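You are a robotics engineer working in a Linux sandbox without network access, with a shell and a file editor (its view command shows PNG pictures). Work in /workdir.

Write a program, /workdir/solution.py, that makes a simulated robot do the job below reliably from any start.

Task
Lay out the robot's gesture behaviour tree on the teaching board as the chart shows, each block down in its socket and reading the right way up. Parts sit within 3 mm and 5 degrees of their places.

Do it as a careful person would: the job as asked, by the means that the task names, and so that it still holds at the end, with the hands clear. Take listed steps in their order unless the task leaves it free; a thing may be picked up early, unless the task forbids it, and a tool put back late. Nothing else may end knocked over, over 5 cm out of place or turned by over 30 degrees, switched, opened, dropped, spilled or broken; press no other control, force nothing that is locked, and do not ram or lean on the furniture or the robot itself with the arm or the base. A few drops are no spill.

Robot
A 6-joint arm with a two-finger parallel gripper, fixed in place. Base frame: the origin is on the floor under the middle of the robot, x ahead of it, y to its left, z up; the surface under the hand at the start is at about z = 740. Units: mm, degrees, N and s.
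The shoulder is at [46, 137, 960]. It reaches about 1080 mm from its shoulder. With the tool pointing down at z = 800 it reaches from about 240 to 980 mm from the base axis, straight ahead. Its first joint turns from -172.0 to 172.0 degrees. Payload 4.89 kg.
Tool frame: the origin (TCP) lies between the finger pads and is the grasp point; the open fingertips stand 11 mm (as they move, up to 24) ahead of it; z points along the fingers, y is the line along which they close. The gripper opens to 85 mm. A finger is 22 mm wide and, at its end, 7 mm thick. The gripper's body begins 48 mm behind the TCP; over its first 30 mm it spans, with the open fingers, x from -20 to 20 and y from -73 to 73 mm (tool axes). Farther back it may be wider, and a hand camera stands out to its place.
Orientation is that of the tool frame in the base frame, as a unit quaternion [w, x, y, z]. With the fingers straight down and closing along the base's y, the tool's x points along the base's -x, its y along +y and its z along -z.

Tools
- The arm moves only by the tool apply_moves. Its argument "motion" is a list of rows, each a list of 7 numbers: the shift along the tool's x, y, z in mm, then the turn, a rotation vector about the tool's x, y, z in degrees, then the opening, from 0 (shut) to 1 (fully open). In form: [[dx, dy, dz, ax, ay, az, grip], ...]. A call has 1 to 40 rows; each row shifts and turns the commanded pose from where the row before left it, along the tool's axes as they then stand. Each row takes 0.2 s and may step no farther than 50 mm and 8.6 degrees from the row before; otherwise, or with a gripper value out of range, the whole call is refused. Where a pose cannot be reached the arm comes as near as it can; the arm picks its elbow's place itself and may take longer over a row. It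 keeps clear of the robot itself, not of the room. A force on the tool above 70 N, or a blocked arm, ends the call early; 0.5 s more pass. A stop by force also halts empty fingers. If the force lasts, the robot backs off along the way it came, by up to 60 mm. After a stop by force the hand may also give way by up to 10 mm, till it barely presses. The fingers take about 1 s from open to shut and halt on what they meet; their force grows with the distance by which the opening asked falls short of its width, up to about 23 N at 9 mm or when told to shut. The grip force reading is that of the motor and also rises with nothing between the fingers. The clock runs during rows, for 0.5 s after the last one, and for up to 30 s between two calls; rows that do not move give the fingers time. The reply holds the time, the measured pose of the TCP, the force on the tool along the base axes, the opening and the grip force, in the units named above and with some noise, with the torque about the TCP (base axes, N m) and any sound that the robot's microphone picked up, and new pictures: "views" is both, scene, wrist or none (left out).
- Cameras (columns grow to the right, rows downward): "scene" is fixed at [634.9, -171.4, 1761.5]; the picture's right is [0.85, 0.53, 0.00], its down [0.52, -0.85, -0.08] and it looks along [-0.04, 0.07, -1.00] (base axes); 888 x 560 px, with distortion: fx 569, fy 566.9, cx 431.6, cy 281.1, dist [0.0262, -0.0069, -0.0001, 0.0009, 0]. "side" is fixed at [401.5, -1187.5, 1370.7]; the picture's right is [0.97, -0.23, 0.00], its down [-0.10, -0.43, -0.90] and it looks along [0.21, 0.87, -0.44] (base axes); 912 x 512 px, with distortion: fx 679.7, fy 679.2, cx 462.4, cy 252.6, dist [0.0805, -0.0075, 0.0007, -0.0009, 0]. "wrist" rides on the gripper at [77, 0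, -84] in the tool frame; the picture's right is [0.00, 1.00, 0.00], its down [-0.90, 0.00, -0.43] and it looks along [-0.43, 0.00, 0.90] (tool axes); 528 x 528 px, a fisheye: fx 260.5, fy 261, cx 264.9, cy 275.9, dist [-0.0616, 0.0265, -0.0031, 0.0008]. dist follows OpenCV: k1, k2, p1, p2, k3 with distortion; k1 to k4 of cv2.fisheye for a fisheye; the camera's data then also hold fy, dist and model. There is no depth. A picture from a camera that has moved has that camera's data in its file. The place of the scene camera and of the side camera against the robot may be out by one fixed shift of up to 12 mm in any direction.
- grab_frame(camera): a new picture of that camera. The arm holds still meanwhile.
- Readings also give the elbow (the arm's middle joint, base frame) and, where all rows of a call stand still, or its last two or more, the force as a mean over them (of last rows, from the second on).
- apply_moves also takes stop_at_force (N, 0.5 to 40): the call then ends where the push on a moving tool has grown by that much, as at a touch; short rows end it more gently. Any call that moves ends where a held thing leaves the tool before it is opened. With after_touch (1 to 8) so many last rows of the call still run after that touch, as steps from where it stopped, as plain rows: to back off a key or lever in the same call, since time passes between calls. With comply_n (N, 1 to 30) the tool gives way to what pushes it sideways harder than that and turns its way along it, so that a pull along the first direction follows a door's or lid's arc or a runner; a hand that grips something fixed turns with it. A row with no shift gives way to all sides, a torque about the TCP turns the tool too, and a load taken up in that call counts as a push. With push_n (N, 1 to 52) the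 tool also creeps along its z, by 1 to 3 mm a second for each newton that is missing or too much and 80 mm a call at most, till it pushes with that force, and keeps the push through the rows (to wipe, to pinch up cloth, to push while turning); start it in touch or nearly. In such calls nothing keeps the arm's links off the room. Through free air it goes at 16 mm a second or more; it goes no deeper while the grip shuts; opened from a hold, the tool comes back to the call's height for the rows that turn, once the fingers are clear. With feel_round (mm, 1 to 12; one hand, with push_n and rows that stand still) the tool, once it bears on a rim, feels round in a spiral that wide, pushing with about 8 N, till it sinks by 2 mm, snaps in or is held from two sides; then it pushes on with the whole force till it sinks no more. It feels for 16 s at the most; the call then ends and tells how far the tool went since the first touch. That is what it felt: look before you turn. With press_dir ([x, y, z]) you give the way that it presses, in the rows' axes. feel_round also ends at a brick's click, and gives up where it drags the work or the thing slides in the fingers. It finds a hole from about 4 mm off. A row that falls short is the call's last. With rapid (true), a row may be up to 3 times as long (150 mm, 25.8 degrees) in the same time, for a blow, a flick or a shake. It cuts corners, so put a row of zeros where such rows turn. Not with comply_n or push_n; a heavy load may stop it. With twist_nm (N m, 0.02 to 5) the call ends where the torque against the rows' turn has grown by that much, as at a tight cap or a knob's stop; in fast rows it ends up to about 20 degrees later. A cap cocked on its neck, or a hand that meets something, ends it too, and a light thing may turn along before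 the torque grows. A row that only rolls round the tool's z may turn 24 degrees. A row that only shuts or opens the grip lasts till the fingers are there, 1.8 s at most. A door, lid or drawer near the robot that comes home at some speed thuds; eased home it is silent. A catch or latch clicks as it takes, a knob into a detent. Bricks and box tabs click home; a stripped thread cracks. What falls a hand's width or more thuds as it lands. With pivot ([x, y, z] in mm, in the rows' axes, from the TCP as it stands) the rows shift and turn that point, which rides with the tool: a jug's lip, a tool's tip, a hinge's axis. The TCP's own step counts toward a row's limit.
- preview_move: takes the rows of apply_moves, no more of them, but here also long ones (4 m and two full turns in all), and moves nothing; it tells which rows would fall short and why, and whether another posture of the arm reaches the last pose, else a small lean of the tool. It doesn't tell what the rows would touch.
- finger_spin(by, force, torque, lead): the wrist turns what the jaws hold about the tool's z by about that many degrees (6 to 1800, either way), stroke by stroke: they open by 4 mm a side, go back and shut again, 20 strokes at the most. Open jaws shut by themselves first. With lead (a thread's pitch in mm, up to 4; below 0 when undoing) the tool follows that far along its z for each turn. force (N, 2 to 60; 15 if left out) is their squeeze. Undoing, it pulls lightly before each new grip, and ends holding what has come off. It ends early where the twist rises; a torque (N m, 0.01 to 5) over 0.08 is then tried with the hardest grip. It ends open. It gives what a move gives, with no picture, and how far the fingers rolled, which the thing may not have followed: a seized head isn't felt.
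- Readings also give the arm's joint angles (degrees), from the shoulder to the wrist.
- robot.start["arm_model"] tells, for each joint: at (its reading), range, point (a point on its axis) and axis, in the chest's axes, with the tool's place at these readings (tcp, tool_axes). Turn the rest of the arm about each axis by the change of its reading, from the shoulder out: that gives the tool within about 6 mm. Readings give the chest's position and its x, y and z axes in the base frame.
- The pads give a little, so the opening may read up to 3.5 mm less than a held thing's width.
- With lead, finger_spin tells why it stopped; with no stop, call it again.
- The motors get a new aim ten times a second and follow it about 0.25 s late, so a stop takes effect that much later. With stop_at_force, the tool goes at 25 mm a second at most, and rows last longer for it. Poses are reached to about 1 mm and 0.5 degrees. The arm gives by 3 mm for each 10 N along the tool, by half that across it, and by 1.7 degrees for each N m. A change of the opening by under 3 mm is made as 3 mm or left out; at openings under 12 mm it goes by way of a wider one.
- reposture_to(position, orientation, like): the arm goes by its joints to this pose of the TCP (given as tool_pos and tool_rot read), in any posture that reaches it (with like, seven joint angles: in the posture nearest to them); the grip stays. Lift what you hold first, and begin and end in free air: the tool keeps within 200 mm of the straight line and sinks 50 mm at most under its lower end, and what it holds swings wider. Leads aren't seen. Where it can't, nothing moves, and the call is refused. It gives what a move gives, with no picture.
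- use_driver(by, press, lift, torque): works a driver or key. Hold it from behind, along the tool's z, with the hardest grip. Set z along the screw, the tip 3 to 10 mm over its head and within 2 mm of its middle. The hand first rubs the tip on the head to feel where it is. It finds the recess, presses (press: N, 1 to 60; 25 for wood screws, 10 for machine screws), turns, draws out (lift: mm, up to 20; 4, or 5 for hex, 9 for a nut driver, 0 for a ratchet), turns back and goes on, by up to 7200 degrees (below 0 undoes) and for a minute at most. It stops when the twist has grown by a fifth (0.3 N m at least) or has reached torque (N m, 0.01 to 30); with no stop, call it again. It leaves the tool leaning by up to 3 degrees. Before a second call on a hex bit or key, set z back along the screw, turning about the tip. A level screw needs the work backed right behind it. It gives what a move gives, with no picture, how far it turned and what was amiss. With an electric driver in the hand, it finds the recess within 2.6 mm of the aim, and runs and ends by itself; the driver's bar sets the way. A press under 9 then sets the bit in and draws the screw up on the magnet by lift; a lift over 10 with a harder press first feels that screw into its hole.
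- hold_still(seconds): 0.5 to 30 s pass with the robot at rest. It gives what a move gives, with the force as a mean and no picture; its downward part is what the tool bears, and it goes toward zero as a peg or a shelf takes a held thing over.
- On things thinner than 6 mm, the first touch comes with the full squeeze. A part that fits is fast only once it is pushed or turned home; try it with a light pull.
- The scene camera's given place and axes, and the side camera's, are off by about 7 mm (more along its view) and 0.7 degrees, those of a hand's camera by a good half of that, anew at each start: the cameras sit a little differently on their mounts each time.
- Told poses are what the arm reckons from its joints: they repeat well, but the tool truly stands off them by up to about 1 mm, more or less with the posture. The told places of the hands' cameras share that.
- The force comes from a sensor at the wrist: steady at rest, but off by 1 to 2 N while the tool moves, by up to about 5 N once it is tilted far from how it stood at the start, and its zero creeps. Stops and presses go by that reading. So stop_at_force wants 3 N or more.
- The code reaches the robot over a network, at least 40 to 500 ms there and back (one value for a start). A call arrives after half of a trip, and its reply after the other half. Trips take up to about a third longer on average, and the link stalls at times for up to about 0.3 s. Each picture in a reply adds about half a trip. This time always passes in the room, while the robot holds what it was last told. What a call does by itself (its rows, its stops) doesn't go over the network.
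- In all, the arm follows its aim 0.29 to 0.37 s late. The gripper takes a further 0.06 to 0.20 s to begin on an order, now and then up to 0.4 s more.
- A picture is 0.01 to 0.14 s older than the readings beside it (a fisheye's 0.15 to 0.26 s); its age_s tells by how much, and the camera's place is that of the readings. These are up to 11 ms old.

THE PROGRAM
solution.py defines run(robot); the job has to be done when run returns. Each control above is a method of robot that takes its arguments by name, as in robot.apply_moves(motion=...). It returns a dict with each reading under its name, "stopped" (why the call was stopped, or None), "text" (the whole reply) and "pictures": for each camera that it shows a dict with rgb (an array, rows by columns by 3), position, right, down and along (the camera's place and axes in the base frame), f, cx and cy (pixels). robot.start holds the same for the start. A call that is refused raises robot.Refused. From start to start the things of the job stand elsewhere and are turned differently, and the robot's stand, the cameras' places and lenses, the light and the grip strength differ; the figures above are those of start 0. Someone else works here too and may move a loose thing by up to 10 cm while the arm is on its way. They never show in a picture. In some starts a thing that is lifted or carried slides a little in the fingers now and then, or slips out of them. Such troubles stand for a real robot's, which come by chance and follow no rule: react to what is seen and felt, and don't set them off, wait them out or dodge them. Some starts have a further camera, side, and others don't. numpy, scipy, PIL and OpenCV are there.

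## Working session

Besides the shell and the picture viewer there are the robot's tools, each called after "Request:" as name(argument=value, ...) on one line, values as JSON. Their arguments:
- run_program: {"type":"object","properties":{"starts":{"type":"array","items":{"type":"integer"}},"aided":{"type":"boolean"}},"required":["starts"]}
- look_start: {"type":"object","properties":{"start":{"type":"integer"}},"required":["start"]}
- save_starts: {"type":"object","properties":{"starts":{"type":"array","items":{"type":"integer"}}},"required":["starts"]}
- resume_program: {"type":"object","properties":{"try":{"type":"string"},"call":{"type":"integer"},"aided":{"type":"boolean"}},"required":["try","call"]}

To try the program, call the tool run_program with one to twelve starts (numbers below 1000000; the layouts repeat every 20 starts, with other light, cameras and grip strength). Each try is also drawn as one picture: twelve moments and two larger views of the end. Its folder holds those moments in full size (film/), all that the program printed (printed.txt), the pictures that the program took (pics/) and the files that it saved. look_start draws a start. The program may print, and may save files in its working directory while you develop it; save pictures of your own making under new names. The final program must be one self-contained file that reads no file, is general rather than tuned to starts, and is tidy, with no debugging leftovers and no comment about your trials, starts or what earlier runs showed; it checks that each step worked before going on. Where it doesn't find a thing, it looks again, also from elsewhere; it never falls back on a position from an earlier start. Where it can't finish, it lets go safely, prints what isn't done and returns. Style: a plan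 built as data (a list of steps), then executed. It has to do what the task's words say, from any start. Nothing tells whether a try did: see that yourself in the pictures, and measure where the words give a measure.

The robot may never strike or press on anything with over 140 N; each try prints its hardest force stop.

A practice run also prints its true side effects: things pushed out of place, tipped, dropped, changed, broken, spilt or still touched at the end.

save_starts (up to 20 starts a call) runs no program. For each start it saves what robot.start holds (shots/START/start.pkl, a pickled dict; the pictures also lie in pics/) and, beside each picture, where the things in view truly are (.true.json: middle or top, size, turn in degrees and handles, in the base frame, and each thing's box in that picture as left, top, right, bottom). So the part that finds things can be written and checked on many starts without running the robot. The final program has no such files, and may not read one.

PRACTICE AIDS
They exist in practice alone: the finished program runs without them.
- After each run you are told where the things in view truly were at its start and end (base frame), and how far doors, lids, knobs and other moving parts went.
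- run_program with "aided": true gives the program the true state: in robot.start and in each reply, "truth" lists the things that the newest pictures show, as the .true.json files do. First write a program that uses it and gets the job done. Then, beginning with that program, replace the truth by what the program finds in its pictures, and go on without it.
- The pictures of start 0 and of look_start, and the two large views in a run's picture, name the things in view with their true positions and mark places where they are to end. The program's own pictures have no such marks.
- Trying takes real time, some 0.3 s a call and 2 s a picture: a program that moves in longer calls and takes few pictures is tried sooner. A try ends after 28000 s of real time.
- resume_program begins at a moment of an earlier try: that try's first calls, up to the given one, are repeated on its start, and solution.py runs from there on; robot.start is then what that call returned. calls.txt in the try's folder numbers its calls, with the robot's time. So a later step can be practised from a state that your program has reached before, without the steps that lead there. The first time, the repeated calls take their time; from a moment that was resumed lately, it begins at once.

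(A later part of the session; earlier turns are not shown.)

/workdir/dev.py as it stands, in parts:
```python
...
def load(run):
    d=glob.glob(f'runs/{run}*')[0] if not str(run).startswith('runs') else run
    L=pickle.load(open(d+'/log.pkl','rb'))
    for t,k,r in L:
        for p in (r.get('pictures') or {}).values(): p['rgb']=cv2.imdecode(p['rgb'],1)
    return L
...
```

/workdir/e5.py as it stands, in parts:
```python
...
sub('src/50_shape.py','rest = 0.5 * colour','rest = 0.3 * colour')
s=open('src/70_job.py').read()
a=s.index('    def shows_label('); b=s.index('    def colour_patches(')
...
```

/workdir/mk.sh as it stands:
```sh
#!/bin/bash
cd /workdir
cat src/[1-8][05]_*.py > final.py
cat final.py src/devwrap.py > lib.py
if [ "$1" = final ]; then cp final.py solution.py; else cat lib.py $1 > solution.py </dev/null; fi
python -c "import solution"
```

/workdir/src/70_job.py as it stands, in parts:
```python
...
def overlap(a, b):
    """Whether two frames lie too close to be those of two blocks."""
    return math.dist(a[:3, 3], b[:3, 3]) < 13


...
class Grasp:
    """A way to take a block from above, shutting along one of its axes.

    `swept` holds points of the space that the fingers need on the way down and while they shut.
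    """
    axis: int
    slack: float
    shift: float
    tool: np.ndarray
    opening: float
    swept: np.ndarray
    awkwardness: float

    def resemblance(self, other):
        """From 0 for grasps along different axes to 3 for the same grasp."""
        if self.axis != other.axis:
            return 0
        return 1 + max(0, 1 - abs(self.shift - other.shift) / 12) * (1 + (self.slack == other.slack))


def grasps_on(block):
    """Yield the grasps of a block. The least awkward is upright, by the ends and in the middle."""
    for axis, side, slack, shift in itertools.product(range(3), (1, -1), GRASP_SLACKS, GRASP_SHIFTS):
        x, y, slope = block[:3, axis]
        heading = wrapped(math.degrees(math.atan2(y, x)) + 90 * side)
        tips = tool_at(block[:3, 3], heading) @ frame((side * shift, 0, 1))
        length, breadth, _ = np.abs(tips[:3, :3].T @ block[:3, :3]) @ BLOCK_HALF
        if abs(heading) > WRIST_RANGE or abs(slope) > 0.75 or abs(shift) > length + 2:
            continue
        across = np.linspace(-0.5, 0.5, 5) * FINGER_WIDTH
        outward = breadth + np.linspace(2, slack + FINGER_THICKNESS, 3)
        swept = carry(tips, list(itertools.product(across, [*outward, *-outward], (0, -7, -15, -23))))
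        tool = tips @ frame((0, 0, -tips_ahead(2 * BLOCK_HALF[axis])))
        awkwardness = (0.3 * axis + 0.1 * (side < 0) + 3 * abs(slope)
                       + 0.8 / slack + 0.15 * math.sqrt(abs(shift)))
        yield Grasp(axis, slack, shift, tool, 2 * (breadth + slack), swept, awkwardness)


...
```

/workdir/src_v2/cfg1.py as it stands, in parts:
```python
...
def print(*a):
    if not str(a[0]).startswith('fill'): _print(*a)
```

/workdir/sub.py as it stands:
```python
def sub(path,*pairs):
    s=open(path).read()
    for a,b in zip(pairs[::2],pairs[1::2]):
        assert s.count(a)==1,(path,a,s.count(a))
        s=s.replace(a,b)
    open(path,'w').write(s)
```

```bash
cd /workdir && cat > t40.py <<'E'
from dev import *
import lib,glob,sys
n=0;rows=[];F=[]
for d in sorted(glob.glob('runs/00[5-9]*')+glob.glob('runs/01[0-35-9]*')):
    try: L=pickle.load(open(d+'/log.pkl','rb'))
    except Exception: continue
    for i,(t,k,r) in enumerate(L):
        if 'aim' in t and r.get('pictures') and k.get('views')=='wrist' and i+2<len(L) and 'stop_at_force' in L[i+2][1]:
            n+=1
            j=i+2; seq=[]
            while 'release' not in L[j][0] and 'insert' in L[j][0] and 'aim' not in L[j][0]: seq.append(L[j]); j+=1
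            F.append(np.array(seq[-1][2]['contact_force'])-r['contact_force'])
            if len(seq)>1:
                z=seq[-1][2]['tool_pos'][2]
                print(d[5:],t.split('/')[0],'free',r['contact_force'],' '.join('%s z%+.1f'%(np.array(s[2]['contact_force']),s[2]['tool_pos'][2]-z) for s in seq[:2]),'moved',np.array(seq[-1][2]['tool_pos'][:2])-seq[0][2]['tool_pos'][:2],len(seq),round(seq[-1][2]['time_s']-seq[-2][2]['time_s']))
print(n,np.mean(F,0),np.std(F,0))
E
python t40.py
```

```text
006_start10 fill2 free [0.3, 0.1, -0.4] [-0.4 -0.3 -0.2] z+3.4 [ 0.1 -0.3  0.6] z+0.0 moved [-1.4 -2. ] 2 6
006_start10 fill4 free [-0.1, 0.2, -0.3] [-0.1 -0.8 -0.7] z+1.5 [-2.1  6.7  7.6] z+0.0 moved [-1.1  1.6] 2 18
006_start10 fill10 free [-0.3, -0.4, -0.1] [-0.7 -0.5 -0.5] z+1.6 [-1.4 -0.2  2.3] z+0.0 moved [-1.1 -0.1] 2 7
006_start7 fill3 free [-0.2, -0.5, -0.3] [-0.3 -0.2 -0.3] z+2.1 [-2.1  0.3  0.3] z+0.0 moved [-1.7 -1.3] 2 6
006_start7 fill4 free [-0.1, -0.1, 0.0] [-0.7 -0.7 -0.2] z+1.7 [-0.1 -0.2 -0.4] z+0.0 moved [-0.7 -0.6] 2 6
006_start7 fill6 free [-0.2, -1.0, -0.2] [ 0.1 -0.3 -0.2] z+1.7 [-1.7 -1.2  1.7] z+0.0 moved [-0.8 -0.7] 2 6
006_start9 fill0 free [0.4, 0.0, 0.0] [-0.3  0.   0.8] z+3.2 [-0.9 -0.3  0.6] z+0.0 moved [-2.  -0.8] 2 7
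006_start9 fill1 free [-0.1, 0.3, -0.2] [ 0.1 -0.4 -0.2] z+2.6 [ 0.  -0.3  0.8] z+0.0 moved [-0.8 -1.2] 2 6
006_start9 fill5 free [0.5, 0.0, -0.4] [-0.6 -0.2 -0.2] z+2.3 [ 0.2 -0.3  1.2] z+0.0 moved [-0.5 -1.3] 2 6
006_start9 fill10 free [0.4, 0.2, 0.0] [-0.2 -0.3  0.2] z+2.4 [ 0.7 -0.1  1. ] z+0.0 moved [-0.2 -0.1] 2 7
007_start11 fill1 free [-0.2, 0.2, -0.6] [0.1 0.1 0. ] z+2.1 [-0.8  0.1  2.5] z+0.0 moved [0.2 0. ] 2 2
007_start11 fill2 free [-0.5, -0.1, -0.1] [-0.8 -0.3  0.3] z+3.0 [-0.4  0.   0.3] z+0.0 moved [-0.3  0.3] 2 1
007_start11 fill4 free [-0.8, 0.1, -0.2] [-0.9 -0.6  0. ] z+2.2 [-0.3 -0.3  0.7] z+0.0 moved [ 0.1 -0.1] 2 2
007_start11 fill10 free [-0.9, -0.4, 0.1] [-0.8 -0.4 -0.8] z+2.4 [-1.  -0.5  0.1] z+0.0 moved [0.1 0.1] 2 2
007_start12 fill0 free [-0.2, 0.6, -0.2] [-0.7 -0.1 -0.6] z+1.9 [-0.8 -0.8  0.5] z+0.0 moved [0.  0.3] 2 2
007_start12 fill3 free [-0.2, -0.1, 0.0] [-0.2  0.6  0.3] z+2.6 [-0.2  0.4  0. ] z+2.5 moved [-2.9  1.3] 3 18
007_start12 fill12 free [0.1, 0.3, 0.5] [0.2 0.1 0.3] z+2.4 [0.2 0.4 0.8] z+0.0 moved [ 0.3 -0.4] 2 1
007_start13 fill4 free [-0.8, 0.7, -0.3] [-0.9  0.6  1.1] z+5.8 [-0.5  0.   1.4] z+5.8 moved [1.4 1.6] 3 17
007_start13 fill11 free [0.2, 0.0, 0.2] [0.5 0.  1.3] z+0.7 [0.6 0.3 1.2] z+0.7 moved [-2.7  1.8] 3 17
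008_start15 fill1 free [-0.2, -0.2, -0.9] [-0.1 -0.4 -0.6] z+2.5 [-1.3 -0.8  2.8] z+0.0 moved [-0.2  0. ] 2 2
008_start15 fill8 free [0.2, -1.0, -1.1] [ 0.5 -1.2 -0.7] z+2.1 [ 0.  -0.8  1.8] z+0.0 moved [ 0.  -0.1] 2 2
008_start15 fill9 free [-0.3, -1.4, -0.7] [-0.2 -0.3 -0.8] z+2.0 [-0.3 -0.4  1. ] z+0.0 moved [-0.1  0.2] 2 2
008_start16 fill2 free [-0.8, 0.6, -0.3] [-1.7 -1.3  0.5] z+2.6 [-1.5 -1.2  4.1] z+0.0 moved [ 0.2 -0.2] 2 2
008_start16 fill6 free [-0.8, -0.4, -0.4] [-0.8 -0.6 -0.3] z+1.7 [-1.7 -1.   3.2] z+0.0 moved [0.1 0.2] 2 2
008_start18 fill0 free [-0.4, -0.3, -0.2] [-0.2  0.   0.5] z+3.6 [-2.2 -0.5  1.2] z+3.1 moved [-0.9 -1.7] 3 7
008_start18 fill4 free [-0.1, -0.1, 0.0] [ 0.5 -0.3  0.1] z+1.7 [0.  0.4 0.1] z+0.0 moved [-0.3  0. ] 2 1
008_start18 fill7 free [0.2, 0.2, 0.2] [0.3 0.4 0.5] z+1.5 [-0.5  0.7  4.1] z+0.0 moved [ 0.2 -0.1] 2 2
008_start18 fill10 free [1.4, 0.7, 0.1] [0.5 0.7 0.7] z+2.6 [-0.1  0.1  1.1] z+0.0 moved [0.  0.1] 2 2
008_start19 fill0 free [-0.1, 0.5, -0.1] [ 0.2 -0.6 -0.6] z+2.1 [-2.9 -0.8  2.5] z+0.0 moved [0.6 0. ] 2 2
008_start19 fill4 free [-0.1, 0.8, -0.4] [-0.8  0.6  0.7] z+2.8 [-1.1  0.3 -0.3] z+1.6 moved [-2.4 -1.6] 3 6
008_start19 fill5 free [-0.7, 0.7, -0.3] [-2.4 -0.7 -1.3] z+2.0 [-0.4 -0.5  0.4] z-0.4 moved [-1.6 -1.8] 3 6
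008_start19 fill7 free [-0.1, 0.6, 0.1] [-0.6  0.5 -0.4] z+1.9 [-3.2  0.2  1.7] z+0.0 moved [0.1 0.1] 2 2
008_start19 fill11 free [0.2, -0.1, 0.1] [-0.1  0.2  0.5] z+2.5 [-0.8  0.4 -0.5] z+2.0 moved [-3.3  2.6] 3 8
008_start20 fill0 free [-0.3, 0.1, -0.7] [-0.3 -0.5  0.3] z+1.2 [-0.1 -0.5  0.4] z+0.0 moved [ 0.3 -0.1] 2 2
008_start20 fill1 free [0.2, -0.4, 0.2] [ 0.  -0.2  1. ] z-0.1 [ 0.8 -0.4  0.5] z+0.0 moved [-0.6 -0.6] 3 6
008_start20 fill6 free [-0.1, -0.9, 0.5] [-0.4 -1.3  0.9] z+2.3 [-0.5 -1.2  0.6] z+2.2 moved [-0.8 -0.5] 3 6
008_start20 fill7 free [-0.6, 0.3, 0.4] [-0.5 -0.5  0.2] z+2.3 [ 0.2 -0.6  0.5] z+2.2 moved [-1.1 -1.1] 3 6
008_start21 fill2 free [-0.5, -0.3, -0.3] [-0.7 -0.7  0.2] z+2.7 [-0.2 -0.9  0.6] z+0.0 moved [-0.2  0. ] 2 2
008_start21 fill4 free [-0.4, -0.2, -0.4] [-0.6 -1.1  0.3] z+2.5 [-0.2 -0.9  0.1] z+0.0 moved [-0.1  0. ] 2 1
008_start21 fill10 free [-0.5, -0.5, -0.2] [-1.3 -0.7 -0.1] z+2.4 [-2.  -0.2  0.3] z+1.4 moved [-1.4 -0.4] 3 6
008_start21 fill11 free [-0.4, -1.3, -0.1] [-0.7 -0.5 -0.1] z+2.9 [-1.5 -0.2  2.4] z+0.0 moved [-0.2 -0.1] 2 2
008_start22 fill4 free [0.1, -0.1, 0.5] [-0.3 -0.2  0.9] z+3.4 [-0.8  0.1  1.1] z+3.8 moved [-1.5  0.1] 3 6
008_start22 fill7 free [0.7, 0.0, 0.6] [-0.9  0.3  1.7] z+2.6 [-0.2  0.4  1. ] z+2.2 moved [-2.6 -0.1] 3 6
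008_start23 fill3 free [-0.1, -0.1, -0.5] [-0.4  0.4 -0.6] z+1.9 [-0.3 -0.2  0.7] z+0.0 moved [-0.9  0.1] 2 2
008_start23 fill7 free [-0.6, 0.6, 0.0] [-0.2  0.4 -0.7] z+2.3 [-0.3  0.   0.4] z+0.0 moved [0.  0.2] 2 2
009_start0 fill2 free [-2.0, -0.3, 0.1] [-0.8  0.2  0.2] z+0.1 [-1.  -0.1  0.7] z+0.1 moved [-0.9 -0.7] 3 6
010_start18 fill0 free [0.0, -0.5, -0.6] [-0.3 -0.3  0.3] z+2.7 [-0.3  0.1  0.1] z+0.0 moved [-0.3 -0.2] 2 2
010_start3 fill0 free [0.1, 0.3, 0.1] [-0.6 -0.2  0.4] z+2.7 [-0.1 -0.1 -0.2] z+1.6 moved [-1.6 -0.5] 3 6
010_start3 fill10 free [-0.5, 0.0, -0.1] [-1.2 -0.1 -0.5] z+2.3 [-1.6  0.   3.3] z+0.0 moved [ 0.2 -0.1] 2 2
011_start24 fill8 free [0.1, 0.8, -0.5] [-1.2  1.1 -0.2] z+2.3 [-0.2  1.5 -0.2] z+0.0 moved [-0.1  0. ] 2 1
011_start24 fill11 free [-0.9, 0.7, -1.1] [-1.2  0.9 -1.2] z+2.0 [-1.2  0.7 -0.4] z+0.0 moved [ 0.  -0.4] 2 1
011_start25 fill2 free [-0.3, 0.2, -0.3] [-0.9 -0.4 -0.4] z+2.1 [-0.3 -0.2  0.5] z+0.0 moved [0.5 0.3] 2 1
011_start25 fill11 free [-0.2, -0.3, 0.2] [ 0.5 -0.3  0.3] z+2.2 [ 0.5 -0.4  0.7] z+0.0 moved [0.  0.1] 2 1
011_start26 fill0 free [-0.2, -0.1, -0.4] [-0.7 -0.5  0.1] z+3.0 [-0.4 -0.9 -0.5] z+2.1 moved [-1.2 -0.3] 3 6
011_start26 fill2 free [-1.1, -1.8, -0.2] [-0.9 -0.7  1.1] z+1.5 [-0.2 -0.9  0.3] z+1.2 moved [-1.6 -0.6] 3 6
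011_start26 fill11 free [-1.8, -0.9, 1.1] [-1.5 -0.2  0.7] z+2.3 [-0.8 -0.7  1.6] z+0.0 moved [0.2 0.1] 2 1
011_start27 fill2 free [-0.1, 0.0, -0.3] [ 0.5 -0.1 -0.8] z+2.3 [0.4 0.  0.2] z+0.0 moved [-0.1  0.2] 2 2
011_start27 fill5 free [0.8, -0.4, -0.8] [ 0.1  0.2 -0.5] z+1.4 [-0.3  0.2  3.3] z+0.0 moved [0.2 0. ] 2 2
011_start27 fill6 free [0.1, -0.7, -0.8] [-0.3  1.  -0.3] z+2.5 [ 0.   0.5 -0.4] z+2.3 moved [-3.8 -1.1] 3 6
011_start27 fill7 free [0.2, 0.1, -0.4] [0.5 0.6 0.6] z+3.2 [0.5 0.2 0.6] z+3.0 moved [-2.2  0.1] 3 7
011_start27 fill9 free [0.3, -0.2, 0.2] [ 0.6 -0.1  0.5] z+1.8 [ 0.1 -0.2 -0.2] z+1.6 moved [-2.1 -0.4] 3 6
012_start28 fill1 free [-0.4, 0.8, -0.2] [-0.7 -0.1 -0.5] z+1.3 [-0.6  0.7 -0.7] z+0.0 moved [ 0.2 -0.4] 2 2
012_start28 fill3 free [0.0, 0.0, -0.6] [ 0.   0.6 -0.4] z+2.1 [-0.2  0.2 -0.4] z+0.0 moved [0.2 0.4] 2 2
012_start28 fill4 free [-0.5, 0.9, 0.2] [-0.6  1.  -0.4] z+2.3 [-0.8  0.8  2.7] z+0.0 moved [0. 0.] 2 2
012_start28 fill8 free [-1.1, 1.1, 0.1] [-1.6  0.8  0.6] z+2.3 [-1.7  0.8  1.3] z+2.2 moved [-2.3  3.3] 3 18
012_start29 fill1 free [-0.2, -0.3, -0.5] [-0.2  0.2  1. ] z-0.2 [0.3 0.1 0.4] z-0.3 moved [-2.6  0. ] 3 6
012_start29 fill2 free [-0.4, -0.2, -0.3] [-0.2 -0.1 -0.3] z+2.5 [-0.8 -0.3  2.5] z+0.0 moved [-0.1  0.1] 2 2
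012_start29 fill4 free [-0.4, 0.0, -0.2] [-0.1 -0.1  0.8] z+0.0 [-0.2 -0.4  0.2] z+0.0 moved [-1.1 -0.4] 3 6
012_start29 fill6 free [-0.3, 0.0, 0.1] [-1.   0.5  0.8] z+1.2 [-0.9  0.7 -0.1] z+0.8 moved [-4.1 -0.9] 3 6
012_start29 fill9 free [-0.6, 0.0, 0.4] [-0.4  0.5  0.1] z+0.9 [-1.1  0.8  4.4] z+0.0 moved [-0.1  0. ] 2 2
012_start30 fill1 free [-0.3, 0.3, 0.1] [-1.1  0.2  0.4] z+2.9 [-1.4  0.4  0.6] z+3.1 moved [-0.2 -0.5] 3 7
012_start30 fill6 free [-0.7, 0.0, 0.0] [-1.   0.5  0. ] z+2.1 [-0.7 -0.5  1. ] z+0.0 moved [-0.1  0.1] 2 2
012_start30 fill8 free [-1.4, -0.2, 0.1] [-0.8  0.1  1.2] z-0.1 [-0.4  0.5  0.6] z-0.1 moved [-1.5 -0.4] 3 6
012_start30 fill9 free [-0.4, 0.3, 0.2] [-0.5 -0.1  1.2] z+0.3 [0.  0.  0.8] z+0.3 moved [-0.7 -0.9] 3 6
012_start31 fill4 free [-0.4, -0.4, 0.2] [-1.3 -1.1  0.2] z+2.7 [-1.2  0.   0.4] z+0.0 moved [-0.5  0. ] 2 2
012_start31 fill5 free [-0.6, -0.8, 0.4] [-0.7 -1.1  0.6] z+3.1 [-0.6 -0.8  0.3] z+2.9 moved [-0.5 -1.1] 3 6
012_start31 fill12 free [-0.5, -0.1, 0.9] [-0.9 -1.1  1. ] z+2.6 [-0.7 -1.4  1. ] z+0.0 moved [-0.1 -0.3] 2 2
013_start32 fill6 free [-1.0, 0.0, -0.6] [-0.8  1.3 -0.9] z+2.2 [-0.9  0.6  0.5] z+0.0 moved [-0.1 -0.2] 2 2
013_start33 fill0 free [0.1, -0.2, -0.9] [ 0.3 -1.3 -0.7] z+2.7 [ 0.9 -1.1 -0.9] z+1.5 moved [-0.2 -0.4] 3 6
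013_start33 fill3 free [1.1, -1.2, -0.8] [ 1.5 -0.6 -0.3] z+2.1 [-0.1 -0.5  3. ] z+0.0 moved [0.1 0.2] 2 2
013_start33 fill4 free [1.1, -0.2, -0.3] [-0.4 -1.6 -0.5] z+1.7 [ 0.7 -1.2 -0.7] z+1.6 moved [-0.9 -1. ] 3 6
013_start33 fill9 free [-0.3, -0.6, -0.8] [-0.1 -0.4 -0.9] z+2.5 [-0.6  0.1  3.4] z+0.0 moved [-0.1  0.2] 2 2
013_start33 fill11 free [0.0, -0.7, -1.0] [ 0.7 -1.   0.2] z+0.3 [ 0.4 -0.9  0.2] z+0.3 moved [-1.5  0.9] 3 6
013_start34 fill3 free [-0.1, 0.0, -0.7] [ 0.5  0.9 -0.3] z+1.9 [-1.1  0.5  1.6] z+0.0 moved [0.2 0.5] 2 2
013_start34 fill4 free [0.2, 0.4, -0.8] [ 0.2 -0.5 -1. ] z+2.2 [ 0.   0.1 -0.3] z+0.0 moved [ 0.  -0.2] 2 2
013_start34 fill12 free [1.2, 0.0, -0.1] [1.  0.6 0.1] z+2.6 [ 0.9 -1.4  3.3] z+0.0 moved [0.6 0.8] 2 2
013_start35 fill0 free [-0.2, 0.2, -0.2] [-0.2  0.6 -0.1] z+2.5 [-0.2 -0.2  0.3] z+0.0 moved [0.1 0.1] 2 2
013_start35 fill3 free [0.2, 0.0, -0.3] [ 0.8 -0.9 -0.3] z+2.3 [0.8 0.  0.5] z+0.0 moved [-0.1 -0.2] 2 2
013_start35 fill5 free [0.7, 0.0, -0.3] [ 0.7 -0.3 -0.6] z+2.6 [-0.1 -0.1  2.4] z+0.0 moved [0.3 0.1] 2 2
013_start35 fill11 free [0.1, 0.1, 0.2] [-0.4 -0.3  1. ] z+2.9 [-0.3 -0.9  0.9] z+0.0 moved [-0.1 -0.2] 2 2
015_start102 fill2 free [-0.4, 0.6, -0.1] [-0.5 -0.6  0.3] z+2.4 [-0.5 -0.3  0.6] z+0.0 moved [-0.2 -0.3] 2 2
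015_start103 fill3 free [-0.1, -0.4, -0.9] [-1.3 -0.8 -0.7] z+2.4 [-0.1 -0.8  0.5] z+2.0 moved [-2.2  2.6] 3 9
015_start103 fill4 free [-0.3, 0.5, -0.3] [-1.7 -2.1 -0.5] z+2.1 [-1.1 -1.2  0.2] z+2.6 moved [-0.7 -0.6] 3 6
379 [-0.18 -0.05  1.64] [0.96 0.95 1.42]
```

```bash
cd /workdir && python - <<'E'
from sub import sub
sub('src/70_job.py',
'''    """
    axis: int
    slack: float
''','''    """
    block: np.ndarray
    axis: int
    slack: float
''',
'''        """From 0 for grasps along different axes to 3 for the same grasp."""
        if self.axis != other.axis:
''','''        """From 0 for grasps at different places or along different axes to 3 for the same grasp."""
        if self.axis != other.axis or not overlap(self.block, other.block):
''',
'yield Grasp(axis, slack','yield Grasp(block, axis, slack')
E
./mk.sh; python t35.py | cut -c1-200 | head -6; ./mk.sh final; awk 'length>104' solution.py; sed -n 1,90p solution.py
```

```text
1 2.5 -15 0.9104090371577769 0.03230714797973633
 retry 0 2.5 0 -1.4595712752599361
 retry 1 8.0 -15 0.622561277821589
 retry 1 2.5 0 -1.0462305158956724
 retry 0 2.5 6 -1.1978914940452121
[(-1, np.float64(0.0016666666666666668)), (0, np.float64(0.0016666666666666668)), (1, np.float64(0.0033333333333333335)), (2, np.float64(0.005)), (3, np.float64(0.011666666666666667))]
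"""Lay out the gesture behaviour tree on the teaching board as the chart shows.

The hand camera does the measuring. The board's sockets calibrate it, the chart tells
which label belongs in which socket, and each block is measured on the table, again in
the fingers, and once more in its socket. Units: mm, degrees, N.

Frames are 4 x 4 matrices. A board, chart or block frame has x in the reading direction,
y toward the top of the print and z out of the printed face.
"""
import itertools
import math
from dataclasses import dataclass
from typing import Callable

import cv2
import numpy as np
from scipy.ndimage import gaussian_filter
from scipy.optimize import least_squares
from scipy.spatial.transform import Rotation

# The teaching kit. The board's frame lies at its middle, level with the sockets' rims.
SOCKETS = np.array([(-40, 90), (-140, 45), (-70, 45), (20, 45), (-80, 0), (90, 0),
                    (-145, -45), (-80, -45), (-15, -45), (55, -45), (120, -45),
                    (80, -90), (145, -90)], float)
SOCKET_HALF = np.array([21.0, 13.0])
RIM_WIDTH = 2.1
RIM_HEIGHT = 5.0
BOARD_HALF = np.array([180.0, 113.0])
BOARD_FACE_HALF = np.array([177.0, 110.0])
BOARD_HEIGHT = 19.0
BLOCK_HALF = np.array([20.0, 12.0, 9.0])
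BLOCK_CORNERS = BLOCK_HALF * list(itertools.product((-1, 1), repeat=3))
LABEL_HALF = np.array([18.0, 10.5])

# The chart shows the sockets' layout enlarged, with a card like a label at each socket.
CHART_ZOOM = np.array([1.127, 1.142, 1.0])
CARD_HALF = np.array([28.4, 17.3, 0.0])
CARD_ZOOM = 1.475
CHART_LEAN = 60.0
SHEET_SIDE, SHEET_TOP = 210.0, 166.0

# The robot.
TABLE_Z = 740.0
FULL_OPENING = 85.0
CAMERA_IN_TOOL = np.array([77.0, 0.0, -84.0])
TOOL_DOWN = np.diag([-1.0, 1.0, -1.0])
HAND_CORNERS = [(x, side * y, z) for side in (-1, 1) for x, y, z in (
    (-12, 0, 32), (12, 0, 32), (-12, 45, 20), (12, 45, 20),
    (-20, 73, -30), (20, 73, -30), (105, 25, -60))]
FINGER_WIDTH, FINGER_THICKNESS = 22.0, 7.0
FIRST_AXIS = np.array([60.0, 0.0])
WRIST_RANGE = 115.0
TOUCH_FORCE = 5.0
NARROWEST_HOLD = 15.0

# Grasps: the room left between each open finger and the block, and shifts off the block's middle.
GRASP_SLACKS = (8.0, 2.5)
GRASP_SHIFTS = range(-21, 22, 3)

# Heights above the table: of the empty hand, and of the underside of a carried block.
TRAVEL_HEIGHT = 85.0
CARRY_HEIGHT = 44.0

# The hand's heading and pitch in which a block that is let go rolls onto its next face.
ROLLING_STANCE = (45.0, -64.0)

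# Heights at which an upturned label may lie: in a tray, on the board, on another block.
LABEL_HEIGHTS = (21.0, 35.0, 50.0)

# How high the middle of a fallen block is taken to lie, and how far it may have tumbled.
STRAY_HEIGHT = 20.0
STRAY_RANGE = 220.0

# Where to look from. Lookouts are in the base frame, reading spots in the chart's,
# the rest in the board's; a stance is a position, then heading and pitch.
LOOKOUTS = [(620, y, 1000) for y in (-100, 150, -350)]
CALIBRATION_STANCES = [(0, 30, 170), (-60, 0, 100, 70), (-70, 60, 60), (70, 30, 60),
                       (60, 0, 100, -70), (0, 30, 130, 0, 25)]
READING_SPOTS = [(-90, -10), (-120, 70), (-20, 90), (100, -10), (-160, 30), (20, 30)]
SEARCH_SPOTS = [(-300, 0), (300, 0), (300, 70), (-300, 70), (0, 0), (-200, -70), (200, -70),
                (0, -190), (-300, -170), (300, -170), (-430, 30), (430, 30), (0, 70)]
STUDY_OFFSETS = np.array([(0, 0), (-60, -50), (60, -50), (0, 60)])
EXAMINING_OFFSETS = [(-68, 45, 0), (-68, -45, 0), (-90, 0, 0)]
PARKING_SPOTS = [(u, -215) for u in (0, -70, 70, -140, 140)]
INSPECTION_SPOTS = [(-70, 20), (70, -30), (0, 60), (-70, -60)]


class Trouble(Exception):
    """A step did not work; the message says what was seen or felt."""
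```

Request:
run_program(starts=[110,111,112,113,114,115,116,117,118,119])

```text
start 110: the program ran to its end; ended at 625 s after 221 calls; force stops 0; side effects: none; picture: runs/016_start110/film.png
truly, at the start (base frame, mm): teaching board middle [622.0, 26.0, 749.0], turned -89.0 degrees; sequence block middle [513.0, 300.0, 753.0], turned -89.0 degrees; run condition block middle [568.0, 300.0, 753.0], turned -88.0 degrees; lights block middle [623.0, 300.0, 753.0], turned -87.0 degrees; selector block middle [513.0, -292.0, 753.0], turned -87.0 degrees; sequence block middle [623.0, 372.0, 753.0], turned -95.0 degrees; sequence block middle [678.0, 300.0, 753.0], turned -90.0 degrees; nose-up condition block middle [568.0, -292.0, 753.0], turned -89.0 degrees; clockwise block middle [623.0, -292.0, 753.0], turned -94.0 degrees; anticlockwise block middle [568.0, -220.0, 753.0], turned -89.0 degrees; side condition block middle [513.0, -220.0, 753.0], turned -92.0 degrees; repeat block middle [568.0, 372.0, 753.0], turned -94.0 degrees; clockwise block middle [678.0, 372.0, 753.0], turned -86.0 degrees; forward block middle [623.0, -220.0, 753.0], turned -93.0 degrees; white jack plug middle [482.0, 461.0, 746.0], turned -90.0 degrees; yellow jack plug middle [482.0, 491.0, 746.0], turned -90.0 degrees
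truly, at the end (base frame, mm): teaching board middle [622.0, 25.0, 749.0], turned -89.0 degrees; sequence block middle [621.0, 105.0, 763.0], turned -90.0 degrees; run condition block middle [666.0, 166.0, 763.0], turned -89.0 degrees; lights block middle [667.0, 96.0, 763.0], turned -89.0 degrees; selector block middle [667.0, 6.0, 763.0], turned -89.0 degrees; sequence block middle [623.0, -64.0, 763.0], turned -90.0 degrees; sequence block middle [712.0, 66.0, 763.0], turned -89.0 degrees; nose-up condition block middle [576.0, 170.0, 763.0], turned -89.0 degrees; clockwise block middle [576.0, 105.0, 763.0], turned -90.0 degrees; anticlockwise block middle [577.0, 40.0, 763.0], turned -90.0 degrees; side condition block middle [577.0, -30.0, 763.0], turned -89.0 degrees; repeat block middle [578.0, -95.0, 763.0], turned -90.0 degrees; clockwise block middle [533.0, -56.0, 763.0], turned -90.0 degrees; forward block middle [533.0, -121.0, 763.0], turned -89.0 degrees; tree chart middle [850.0, 40.0, 873.0], turned -90.0 degrees; stop block middle [678.0, -220.0, 753.0], turned -94.0 degrees
fill socket 7: stopped in row 13: the held thing left the tool; the commanded pose is now the measured one
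fill socket 7: the block has to be set down and gripped anew
All blocks are in their sockets.

start 111: the program ran to its end; ended at 451 s after 193 calls; force stops 0; side effects: none; picture: runs/016_start111/film.png
truly, at the start (base frame, mm): teaching board middle [686.0, -112.0, 749.0], turned -90.0 degrees; sequence block middle [613.0, 150.0, 753.0], turned -89.0 degrees; run condition block middle [668.0, 150.0, 753.0], turned -88.0 degrees; lights block middle [723.0, 150.0, 753.0], turned -87.0 degrees; selector block middle [613.0, -442.0, 753.0], turned -87.0 degrees; sequence block middle [723.0, 222.0, 753.0], turned -95.0 degrees; sequence block middle [778.0, 150.0, 753.0], turned -90.0 degrees; nose-up condition block middle [668.0, -442.0, 753.0], turned -89.0 degrees; clockwise block middle [723.0, -442.0, 753.0], turned -94.0 degrees; anticlockwise block middle [668.0, -370.0, 753.0], turned -89.0 degrees; side condition block middle [613.0, -370.0, 753.0], turned -92.0 degrees; repeat block middle [668.0, 222.0, 753.0], turned -94.0 degrees; clockwise block middle [778.0, 222.0, 753.0], turned -86.0 degrees; forward block middle [723.0, -370.0, 753.0], turned -93.0 degrees; yellow jack plug middle [582.0, 341.0, 746.0], turned -90.0 degrees; blue jack plug middle [582.0, 371.0, 746.0], turned -90.0 degrees
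truly, at the end (base frame, mm): teaching board middle [684.0, -112.0, 749.0], turned -90.0 degrees; sequence block middle [774.0, -72.0, 763.0], turned -90.0 degrees; run condition block middle [729.0, 28.0, 763.0], turned -90.0 degrees; lights block middle [729.0, -42.0, 763.0], turned -90.0 degrees; selector block middle [730.0, -132.0, 763.0], turned -90.0 degrees; sequence block middle [685.0, -202.0, 763.0], turned -90.0 degrees; sequence block middle [684.0, -32.0, 763.0], turned -90.0 degrees; nose-up condition block middle [639.0, 33.0, 763.0], turned -91.0 degrees; clockwise block middle [639.0, -32.0, 763.0], turned -90.0 degrees; anticlockwise block middle [639.0, -97.0, 763.0], turned -90.0 degrees; side condition block middle [639.0, -167.0, 763.0], turned -90.0 degrees; repeat block middle [639.0, -232.0, 763.0], turned -90.0 degrees; clockwise block middle [594.0, -192.0, 763.0], turned -90.0 degrees; forward block middle [595.0, -257.0, 763.0], turned -90.0 degrees; block tray middle [695.0, -406.0, 746.0], turned -90.0 degrees; stop block middle [778.0, -370.0, 753.0], turned -94.0 degrees
All blocks are in their sockets.

start 112: the program ran to its end; ended at 489 s after 194 calls; force stops 0; side effects: none; picture: runs/016_start112/film.png
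truly, at the start (base frame, mm): teaching board middle [624.0, -62.0, 749.0], turned -87.0 degrees; sequence block middle [563.0, 200.0, 753.0], turned -89.0 degrees; run condition block middle [618.0, 200.0, 753.0], turned -88.0 degrees; lights block middle [673.0, 200.0, 753.0], turned -87.0 degrees; selector block middle [563.0, -392.0, 753.0], turned -87.0 degrees; sequence block middle [673.0, 272.0, 753.0], turned -95.0 degrees; sequence block middle [728.0, 200.0, 753.0], turned -90.0 degrees; nose-up condition block middle [618.0, -392.0, 753.0], turned -89.0 degrees; clockwise block middle [673.0, -392.0, 753.0], turned -93.0 degrees; anticlockwise block middle [618.0, -320.0, 753.0], turned -89.0 degrees; side condition block middle [563.0, -320.0, 753.0], turned -92.0 degrees; repeat block middle [618.0, 272.0, 753.0], turned -94.0 degrees; clockwise block middle [728.0, 272.0, 753.0], turned -85.0 degrees; forward block middle [673.0, -320.0, 753.0], turned -93.0 degrees; block tray middle [645.0, -356.0, 746.0], turned -90.0 degrees; red jack plug middle [532.0, -481.0, 746.0], turned -90.0 degrees
truly, at the end (base frame, mm): teaching board middle [624.0, -62.0, 749.0], turned -87.0 degrees; sequence block middle [620.0, 18.0, 763.0], turned -87.0 degrees; run condition block middle [662.0, 81.0, 763.0], turned -87.0 degrees; lights block middle [665.0, 10.0, 763.0], turned -87.0 degrees; selector block middle [671.0, -79.0, 763.0], turned -87.0 degrees; sequence block middle [630.0, -152.0, 763.0], turned -87.0 degrees; sequence block middle [712.0, -17.0, 763.0], turned -87.0 degrees; nose-up condition block middle [572.0, 80.0, 763.0], turned -87.0 degrees; clockwise block middle [539.0, -147.0, 763.0], turned -87.0 degrees; anticlockwise block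 middle [579.0, -49.0, 763.0], turned -87.0 degrees; side condition block middle [582.0, -119.0, 763.0], turned -86.0 degrees; repeat block middle [586.0, -184.0, 763.0], turned -87.0 degrees; clockwise block middle [575.0, 15.0, 763.0], turned -87.0 degrees; forward block middle [542.0, -212.0, 763.0], turned -87.0 degrees; block tray middle [645.0, -356.0, 746.0], turned -90.0 degrees; stop block middle [728.0, -320.0, 753.0], turned -94.0 degrees
All blocks are in their sockets.

start 113: the program ran to its end; ended at 547 s after 206 calls; force stops 0; side effects: none; picture: runs/016_start113/film.png
truly, at the start (base frame, mm): teaching board middle [622.0, -101.0, 749.0], turned -91.0 degrees; sequence block middle [552.0, 152.0, 753.0], turned -91.0 degrees; run condition block middle [607.0, 150.0, 753.0], turned -90.0 degrees; lights block middle [662.0, 149.0, 753.0], turned -89.0 degrees; selector block middle [563.0, -442.0, 753.0], turned -87.0 degrees; sequence block middle [664.0, 221.0, 753.0], turned -97.0 degrees; sequence block middle [717.0, 147.0, 753.0], turned -92.0 degrees; nose-up condition block middle [618.0, -442.0, 753.0], turned -89.0 degrees; clockwise block middle [673.0, -442.0, 753.0], turned -93.0 degrees; anticlockwise block middle [618.0, -370.0, 753.0], turned -89.0 degrees; side condition block middle [563.0, -370.0, 753.0], turned -92.0 degrees; repeat block middle [609.0, 222.0, 753.0], turned -95.0 degrees; clockwise block middle [719.0, 219.0, 753.0], turned -87.0 degrees; forward block middle [673.0, -370.0, 753.0], turned -93.0 degrees; block tray middle [645.0, -406.0, 746.0], turned -90.0 degrees; stop block middle [728.0, -370.0, 753.0], turned -94.0 degrees
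truly, at the end (base frame, mm): teaching board middle [622.0, -100.0, 749.0], turned -91.0 degrees; sequence block middle [624.0, -20.0, 763.0], turned -91.0 degrees; run condition block middle [670.0, 39.0, 763.0], turned -91.0 degrees; lights block middle [668.0, -31.0, 763.0], turned -91.0 degrees; selector block middle [666.0, -121.0, 763.0], turned -91.0 degrees; sequence block middle [620.0, -190.0, 763.0], turned -91.0 degrees; sequence block middle [712.0, -62.0, 763.0], turned -91.0 degrees; nose-up condition block middle [580.0, 45.0, 763.0], turned -91.0 degrees; clockwise block middle [531.0, -179.0, 763.0], turned -91.0 degrees; anticlockwise block middle [577.0, -84.0, 763.0], turned -91.0 degrees; side condition block middle [576.0, -154.0, 763.0], turned -91.0 degrees; repeat block middle [574.0, -219.0, 763.0], turned -91.0 degrees; clockwise block middle [578.0, -20.0, 763.0], turned -91.0 degrees; forward block middle [529.0, -244.0, 763.0], turned -91.0 degrees; node tray middle [635.0, 185.0, 746.0], turned -92.0 degrees; block tray middle [645.0, -406.0, 746.0], turned -90.0 degrees
fill socket 6: the fingers shut to 0 mm, not 40
All blocks are in their sockets.

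start 114: the program ran to its end; ended at 479 s after 192 calls; force stops 0; side effects: none; picture: runs/016_start114/film.png
truly, at the start (base frame, mm): teaching board middle [595.0, -167.0, 749.0], turned -87.0 degrees; sequence block middle [551.0, 102.0, 753.0], turned -91.0 degrees; run condition block middle [606.0, 100.0, 753.0], turned -90.0 degrees; lights block middle [661.0, 99.0, 753.0], turned -88.0 degrees; selector block middle [563.0, -492.0, 753.0], turned -87.0 degrees; sequence block middle [663.0, 171.0, 753.0], turned -97.0 degrees; sequence block middle [716.0, 98.0, 753.0], turned -91.0 degrees; nose-up condition block middle [618.0, -492.0, 753.0], turned -89.0 degrees; clockwise block middle [673.0, -492.0, 753.0], turned -94.0 degrees; anticlockwise block middle [618.0, -420.0, 753.0], turned -89.0 degrees; side condition block middle [563.0, -420.0, 753.0], turned -92.0 degrees; repeat block middle [608.0, 172.0, 753.0], turned -95.0 degrees; clockwise block middle [718.0, 170.0, 753.0], turned -87.0 degrees; forward block middle [673.0, -420.0, 753.0], turned -93.0 degrees; white jack plug middle [532.0, 261.0, 746.0], turned -90.0 degrees; yellow jack plug middle [532.0, 291.0, 746.0], turned -90.0 degrees
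truly, at the end (base frame, mm): teaching board middle [595.0, -167.0, 749.0], turned -87.0 degrees; sequence block middle [592.0, -87.0, 763.0], turned -87.0 degrees; run condition block middle [634.0, -25.0, 763.0], turned -87.0 degrees; lights block middle [637.0, -95.0, 763.0], turned -87.0 degrees; selector block middle [642.0, -185.0, 763.0], turned -87.0 degrees; sequence block middle [600.0, -257.0, 763.0], turned -87.0 degrees; sequence block middle [683.0, -123.0, 763.0], turned -87.0 degrees; nose-up condition block middle [543.0, -25.0, 763.0], turned -87.0 degrees; clockwise block middle [547.0, -89.0, 763.0], turned -87.0 degrees; anticlockwise block middle [550.0, -155.0, 763.0], turned -87.0 degrees; side condition block middle [553.0, -225.0, 763.0], turned -87.0 degrees; repeat block middle [556.0, -289.0, 763.0], turned -88.0 degrees; clockwise block middle [509.0, -251.0, 763.0], turned -87.0 degrees; forward block middle [512.0, -317.0, 763.0], turned -87.0 degrees; block tray middle [645.0, -456.0, 746.0], turned -90.0 degrees; stop block middle [728.0, -420.0, 753.0], turned -94.0 degrees
All blocks are in their sockets.

start 115: the program ran to its end; ended at 474 s after 197 calls; force stops 0; side effects: none; picture: runs/016_start115/film.png
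truly, at the start (base frame, mm): teaching board middle [656.0, -103.0, 749.0], turned -86.0 degrees; sequence block middle [563.0, 150.0, 753.0], turned -89.0 degrees; run condition block middle [618.0, 150.0, 753.0], turned -88.0 degrees; lights block middle [673.0, 150.0, 753.0], turned -87.0 degrees; selector block middle [554.0, -440.0, 753.0], turned -89.0 degrees; sequence block middle [673.0, 222.0, 753.0], turned -95.0 degrees; sequence block middle [728.0, 150.0, 753.0], turned -90.0 degrees; nose-up condition block middle [609.0, -442.0, 753.0], turned -91.0 degrees; clockwise block middle [663.0, -444.0, 753.0], turned -96.0 degrees; anticlockwise block middle [611.0, -370.0, 753.0], turned -91.0 degrees; side condition block middle [556.0, -368.0, 753.0], turned -94.0 degrees; repeat block middle [618.0, 222.0, 753.0], turned -94.0 degrees; clockwise block middle [728.0, 222.0, 753.0], turned -86.0 degrees; forward block middle [666.0, -372.0, 753.0], turned -95.0 degrees; white jack plug middle [532.0, 311.0, 746.0], turned -90.0 degrees; yellow jack plug middle [532.0, 341.0, 746.0], turned -90.0 degrees
truly, at the end (base frame, mm): teaching board middle [655.0, -103.0, 749.0], turned -86.0 degrees; sequence block middle [650.0, -23.0, 763.0], turned -86.0 degrees; run condition block middle [691.0, 40.0, 763.0], turned -86.0 degrees; lights block middle [695.0, -30.0, 763.0], turned -86.0 degrees; selector block middle [702.0, -120.0, 763.0], turned -86.0 degrees; sequence block middle [662.0, -192.0, 763.0], turned -86.0 degrees; sequence block middle [743.0, -57.0, 763.0], turned -86.0 degrees; nose-up condition block middle [600.0, 39.0, 763.0], turned -86.0 degrees; clockwise block middle [571.0, -189.0, 763.0], turned -86.0 degrees; anticlockwise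 block middle [609.0, -91.0, 763.0], turned -86.0 degrees; side condition block middle [614.0, -161.0, 763.0], turned -86.0 degrees; repeat block middle [618.0, -226.0, 763.0], turned -86.0 degrees; clockwise block middle [605.0, -26.0, 763.0], turned -86.0 degrees; forward block middle [575.0, -254.0, 763.0], turned -86.0 degrees; tree chart middle [900.0, -110.0, 873.0], turned -90.0 degrees; stop block middle [721.0, -374.0, 753.0], turned -96.0 degrees
fill socket 3: the block is no longer where it was
All blocks are in their sockets.

start 116: the program ran to its end; ended at 471 s after 197 calls; force stops 0; side effects: none; picture: runs/016_start116/film.png
truly, at the start (base frame, mm): teaching board middle [647.0, -158.0, 749.0], turned -91.0 degrees; sequence block middle [563.0, 100.0, 753.0], turned -89.0 degrees; run condition block middle [618.0, 100.0, 753.0], turned -88.0 degrees; lights block middle [673.0, 100.0, 753.0], turned -87.0 degrees; selector block middle [559.0, -492.0, 753.0], turned -85.0 degrees; sequence block middle [673.0, 172.0, 753.0], turned -95.0 degrees; sequence block middle [728.0, 100.0, 753.0], turned -90.0 degrees; nose-up condition block middle [614.0, -491.0, 753.0], turned -87.0 degrees; clockwise block middle [669.0, -490.0, 753.0], turned -92.0 degrees; anticlockwise block middle [612.0, -419.0, 753.0], turned -87.0 degrees; side condition block middle [557.0, -420.0, 753.0], turned -90.0 degrees; repeat block middle [618.0, 172.0, 753.0], turned -94.0 degrees; clockwise block middle [728.0, 172.0, 753.0], turned -86.0 degrees; forward block middle [667.0, -418.0, 753.0], turned -92.0 degrees; node tray middle [645.0, 136.0, 746.0], turned -90.0 degrees; tree chart middle [892.0, -124.0, 873.0], turned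 -90.0 degrees
truly, at the end (base frame, mm): teaching board middle [647.0, -158.0, 749.0], turned -91.0 degrees; sequence block middle [738.0, -120.0, 763.0], turned -91.0 degrees; run condition block middle [695.0, -19.0, 763.0], turned -91.0 degrees; lights block middle [693.0, -89.0, 763.0], turned -91.0 degrees; selector block middle [692.0, -179.0, 763.0], turned -91.0 degrees; sequence block middle [645.0, -248.0, 763.0], turned -91.0 degrees; sequence block middle [648.0, -78.0, 763.0], turned -91.0 degrees; nose-up condition block middle [605.0, -12.0, 763.0], turned -91.0 degrees; clockwise block middle [604.0, -78.0, 763.0], turned -91.0 degrees; anticlockwise block middle [602.0, -143.0, 763.0], turned -91.0 degrees; side condition block middle [601.0, -213.0, 763.0], turned -91.0 degrees; repeat block middle [600.0, -278.0, 763.0], turned -91.0 degrees; clockwise block middle [556.0, -236.0, 763.0], turned -91.0 degrees; forward block middle [554.0, -302.0, 763.0], turned -91.0 degrees; tree chart middle [892.0, -124.0, 873.0], turned -90.0 degrees; stop block middle [722.0, -416.0, 753.0], turned -93.0 degrees
All blocks are in their sockets.

start 117: the program ran to its end; ended at 449 s after 191 calls; force stops 0; side effects: none; picture: runs/016_start117/film.png
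truly, at the start (base frame, mm): teaching board middle [544.0, -121.0, 749.0], turned -93.0 degrees; sequence block middle [513.0, 150.0, 753.0], turned -89.0 degrees; run condition block middle [568.0, 150.0, 753.0], turned -88.0 degrees; lights block middle [623.0, 150.0, 753.0], turned -87.0 degrees; selector block middle [513.0, -442.0, 753.0], turned -87.0 degrees; sequence block middle [623.0, 222.0, 753.0], turned -95.0 degrees; sequence block middle [678.0, 150.0, 753.0], turned -90.0 degrees; nose-up condition block middle [568.0, -442.0, 753.0], turned -89.0 degrees; clockwise block middle [623.0, -442.0, 753.0], turned -93.0 degrees; anticlockwise block middle [568.0, -370.0, 753.0], turned -89.0 degrees; side condition block middle [513.0, -370.0, 753.0], turned -92.0 degrees; repeat block middle [568.0, 222.0, 753.0], turned -94.0 degrees; clockwise block middle [678.0, 222.0, 753.0], turned -85.0 degrees; forward block middle [623.0, -370.0, 753.0], turned -93.0 degrees; white jack plug middle [482.0, 311.0, 746.0], turned -90.0 degrees; yellow jack plug middle [482.0, 341.0, 746.0], turned -90.0 degrees
truly, at the end (base frame, mm): teaching board middle [544.0, -121.0, 749.0], turned -93.0 degrees; sequence block middle [636.0, -85.0, 763.0], turned -93.0 degrees; run condition block middle [595.0, 16.0, 763.0], turned -93.0 degrees; lights block middle [592.0, -53.0, 763.0], turned -93.0 degrees; selector block middle [588.0, -144.0, 763.0], turned -93.0 degrees; sequence block middle [540.0, -211.0, 763.0], turned -92.0 degrees; sequence block middle [548.0, -41.0, 763.0], turned -92.0 degrees; nose-up condition block middle [505.0, 25.0, 763.0], turned -93.0 degrees; clockwise block middle [503.0, -39.0, 763.0], turned -93.0 degrees; anticlockwise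 block middle [499.0, -104.0, 763.0], turned -93.0 degrees; side condition block middle [496.0, -174.0, 763.0], turned -93.0 degrees; repeat block middle [493.0, -239.0, 763.0], turned -93.0 degrees; clockwise block middle [450.0, -197.0, 763.0], turned -93.0 degrees; forward block middle [447.0, -261.0, 763.0], turned -93.0 degrees; block tray middle [595.0, -406.0, 746.0], turned -90.0 degrees; stop block middle [678.0, -370.0, 753.0], turned -94.0 degrees
All blocks are in their sockets.

start 118: the program ran to its end; ended at 587 s after 244 calls; force stops 0; side effects: none; picture: runs/016_start118/film.png
truly, at the start (base frame, mm): teaching board middle [580.0, -267.0, 749.0], turned -89.0 degrees; sequence block middle [513.0, 0.0, 753.0], turned -89.0 degrees; run condition block middle [568.0, 0.0, 753.0], turned -88.0 degrees; lights block middle [623.0, 0.0, 753.0], turned -87.0 degrees; selector block middle [513.0, -592.0, 753.0], turned -87.0 degrees; sequence block middle [623.0, 72.0, 753.0], turned -95.0 degrees; sequence block middle [678.0, 0.0, 753.0], turned -90.0 degrees; nose-up condition block middle [568.0, -592.0, 753.0], turned -89.0 degrees; clockwise block middle [623.0, -592.0, 753.0], turned -93.0 degrees; anticlockwise block middle [568.0, -520.0, 753.0], turned -89.0 degrees; side condition block middle [513.0, -520.0, 753.0], turned -92.0 degrees; repeat block middle [568.0, 72.0, 753.0], turned -94.0 degrees; clockwise block middle [678.0, 72.0, 753.0], turned -85.0 degrees; forward block middle [623.0, -520.0, 753.0], turned -93.0 degrees; red jack plug middle [482.0, -681.0, 746.0], turned -90.0 degrees; block tray middle [595.0, -556.0, 746.0], turned -90.0 degrees
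truly, at the end (base frame, mm): teaching board middle [580.0, -267.0, 749.0], turned -89.0 degrees; sequence block middle [579.0, -187.0, 763.0], turned -89.0 degrees; run condition block middle [623.0, -127.0, 763.0], turned -89.0 degrees; lights block middle [624.0, -197.0, 763.0], turned -89.0 degrees; selector block middle [625.0, -287.0, 763.0], turned -89.0 degrees; sequence block middle [582.0, -357.0, 763.0], turned -89.0 degrees; sequence block middle [670.0, -226.0, 763.0], turned -89.0 degrees; nose-up condition block middle [533.0, -123.0, 763.0], turned -89.0 degrees; clockwise block middle [534.0, -188.0, 763.0], turned -89.0 degrees; anticlockwise block middle [535.0, -253.0, 763.0], turned -89.0 degrees; side condition block middle [535.0, -323.0, 763.0], turned -89.0 degrees; repeat block middle [537.0, -388.0, 763.0], turned -89.0 degrees; clockwise block middle [492.0, -348.0, 763.0], turned -89.0 degrees; forward block middle [492.0, -413.0, 763.0], turned -89.0 degrees; block tray middle [595.0, -556.0, 746.0], turned -90.0 degrees; stop block middle [678.0, -520.0, 753.0], turned -94.0 degrees
fill socket 4: stopped in row 12: the held thing left the tool; the commanded pose is now the measured one
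fill socket 4: the block is no longer where it was
fill socket 4: the block has to be set down and gripped anew
fill socket 13: the fingers shut to 0 mm, not 40
All blocks are in their sockets.

start 119: the program ran to its end; ended at 499 s after 212 calls; force stops 0; side effects: none; picture: runs/016_start119/film.png
truly, at the start (base frame, mm): teaching board middle [601.0, -113.0, 749.0], turned -88.0 degrees; sequence block middle [563.0, 156.0, 753.0], turned -93.0 degrees; run condition block middle [618.0, 153.0, 753.0], turned -92.0 degrees; lights block middle [672.0, 150.0, 753.0], turned -90.0 degrees; selector block middle [563.0, -442.0, 753.0], turned -87.0 degrees; sequence block middle [677.0, 222.0, 753.0], turned -99.0 degrees; sequence block middle [727.0, 146.0, 753.0], turned -93.0 degrees; nose-up condition block middle [618.0, -442.0, 753.0], turned -89.0 degrees; clockwise block middle [673.0, -442.0, 753.0], turned -94.0 degrees; anticlockwise block middle [618.0, -370.0, 753.0], turned -89.0 degrees; side condition block middle [563.0, -370.0, 753.0], turned -92.0 degrees; repeat block middle [622.0, 225.0, 753.0], turned -97.0 degrees; clockwise block middle [732.0, 218.0, 753.0], turned -89.0 degrees; forward block middle [673.0, -370.0, 753.0], turned -93.0 degrees; node tray middle [647.0, 187.0, 746.0], turned -93.0 degrees; white jack plug middle [532.0, 311.0, 746.0], turned -90.0 degrees
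truly, at the end (base frame, mm): teaching board middle [601.0, -113.0, 749.0], turned -88.0 degrees; sequence block middle [597.0, -33.0, 763.0], turned -88.0 degrees; run condition block middle [639.0, 29.0, 763.0], turned -87.0 degrees; lights block middle [642.0, -41.0, 763.0], turned -88.0 degrees; selector block middle [646.0, -131.0, 763.0], turned -88.0 degrees; sequence block middle [604.0, -203.0, 763.0], turned -88.0 degrees; sequence block middle [689.0, -69.0, 763.0], turned -87.0 degrees; nose-up condition block middle [550.0, 30.0, 763.0], turned -88.0 degrees; clockwise block middle [514.0, -197.0, 763.0], turned -88.0 degrees; anticlockwise block middle [555.0, -100.0, 763.0], turned -88.0 degrees; side condition block middle [558.0, -170.0, 763.0], turned -87.0 degrees; repeat block middle [561.0, -235.0, 763.0], turned -88.0 degrees; clockwise block middle [552.0, -35.0, 763.0], turned -88.0 degrees; forward block middle [517.0, -261.0, 763.0], turned -88.0 degrees; block tray middle [645.0, -406.0, 746.0], turned -90.0 degrees; stop block middle [728.0, -370.0, 753.0], turned -94.0 degrees
fill socket 4: a finger met something on the way down
fill socket 4: the block is no longer where it was
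fill socket 4: the block has to be set down and gripped anew
All blocks are in their sockets.
```

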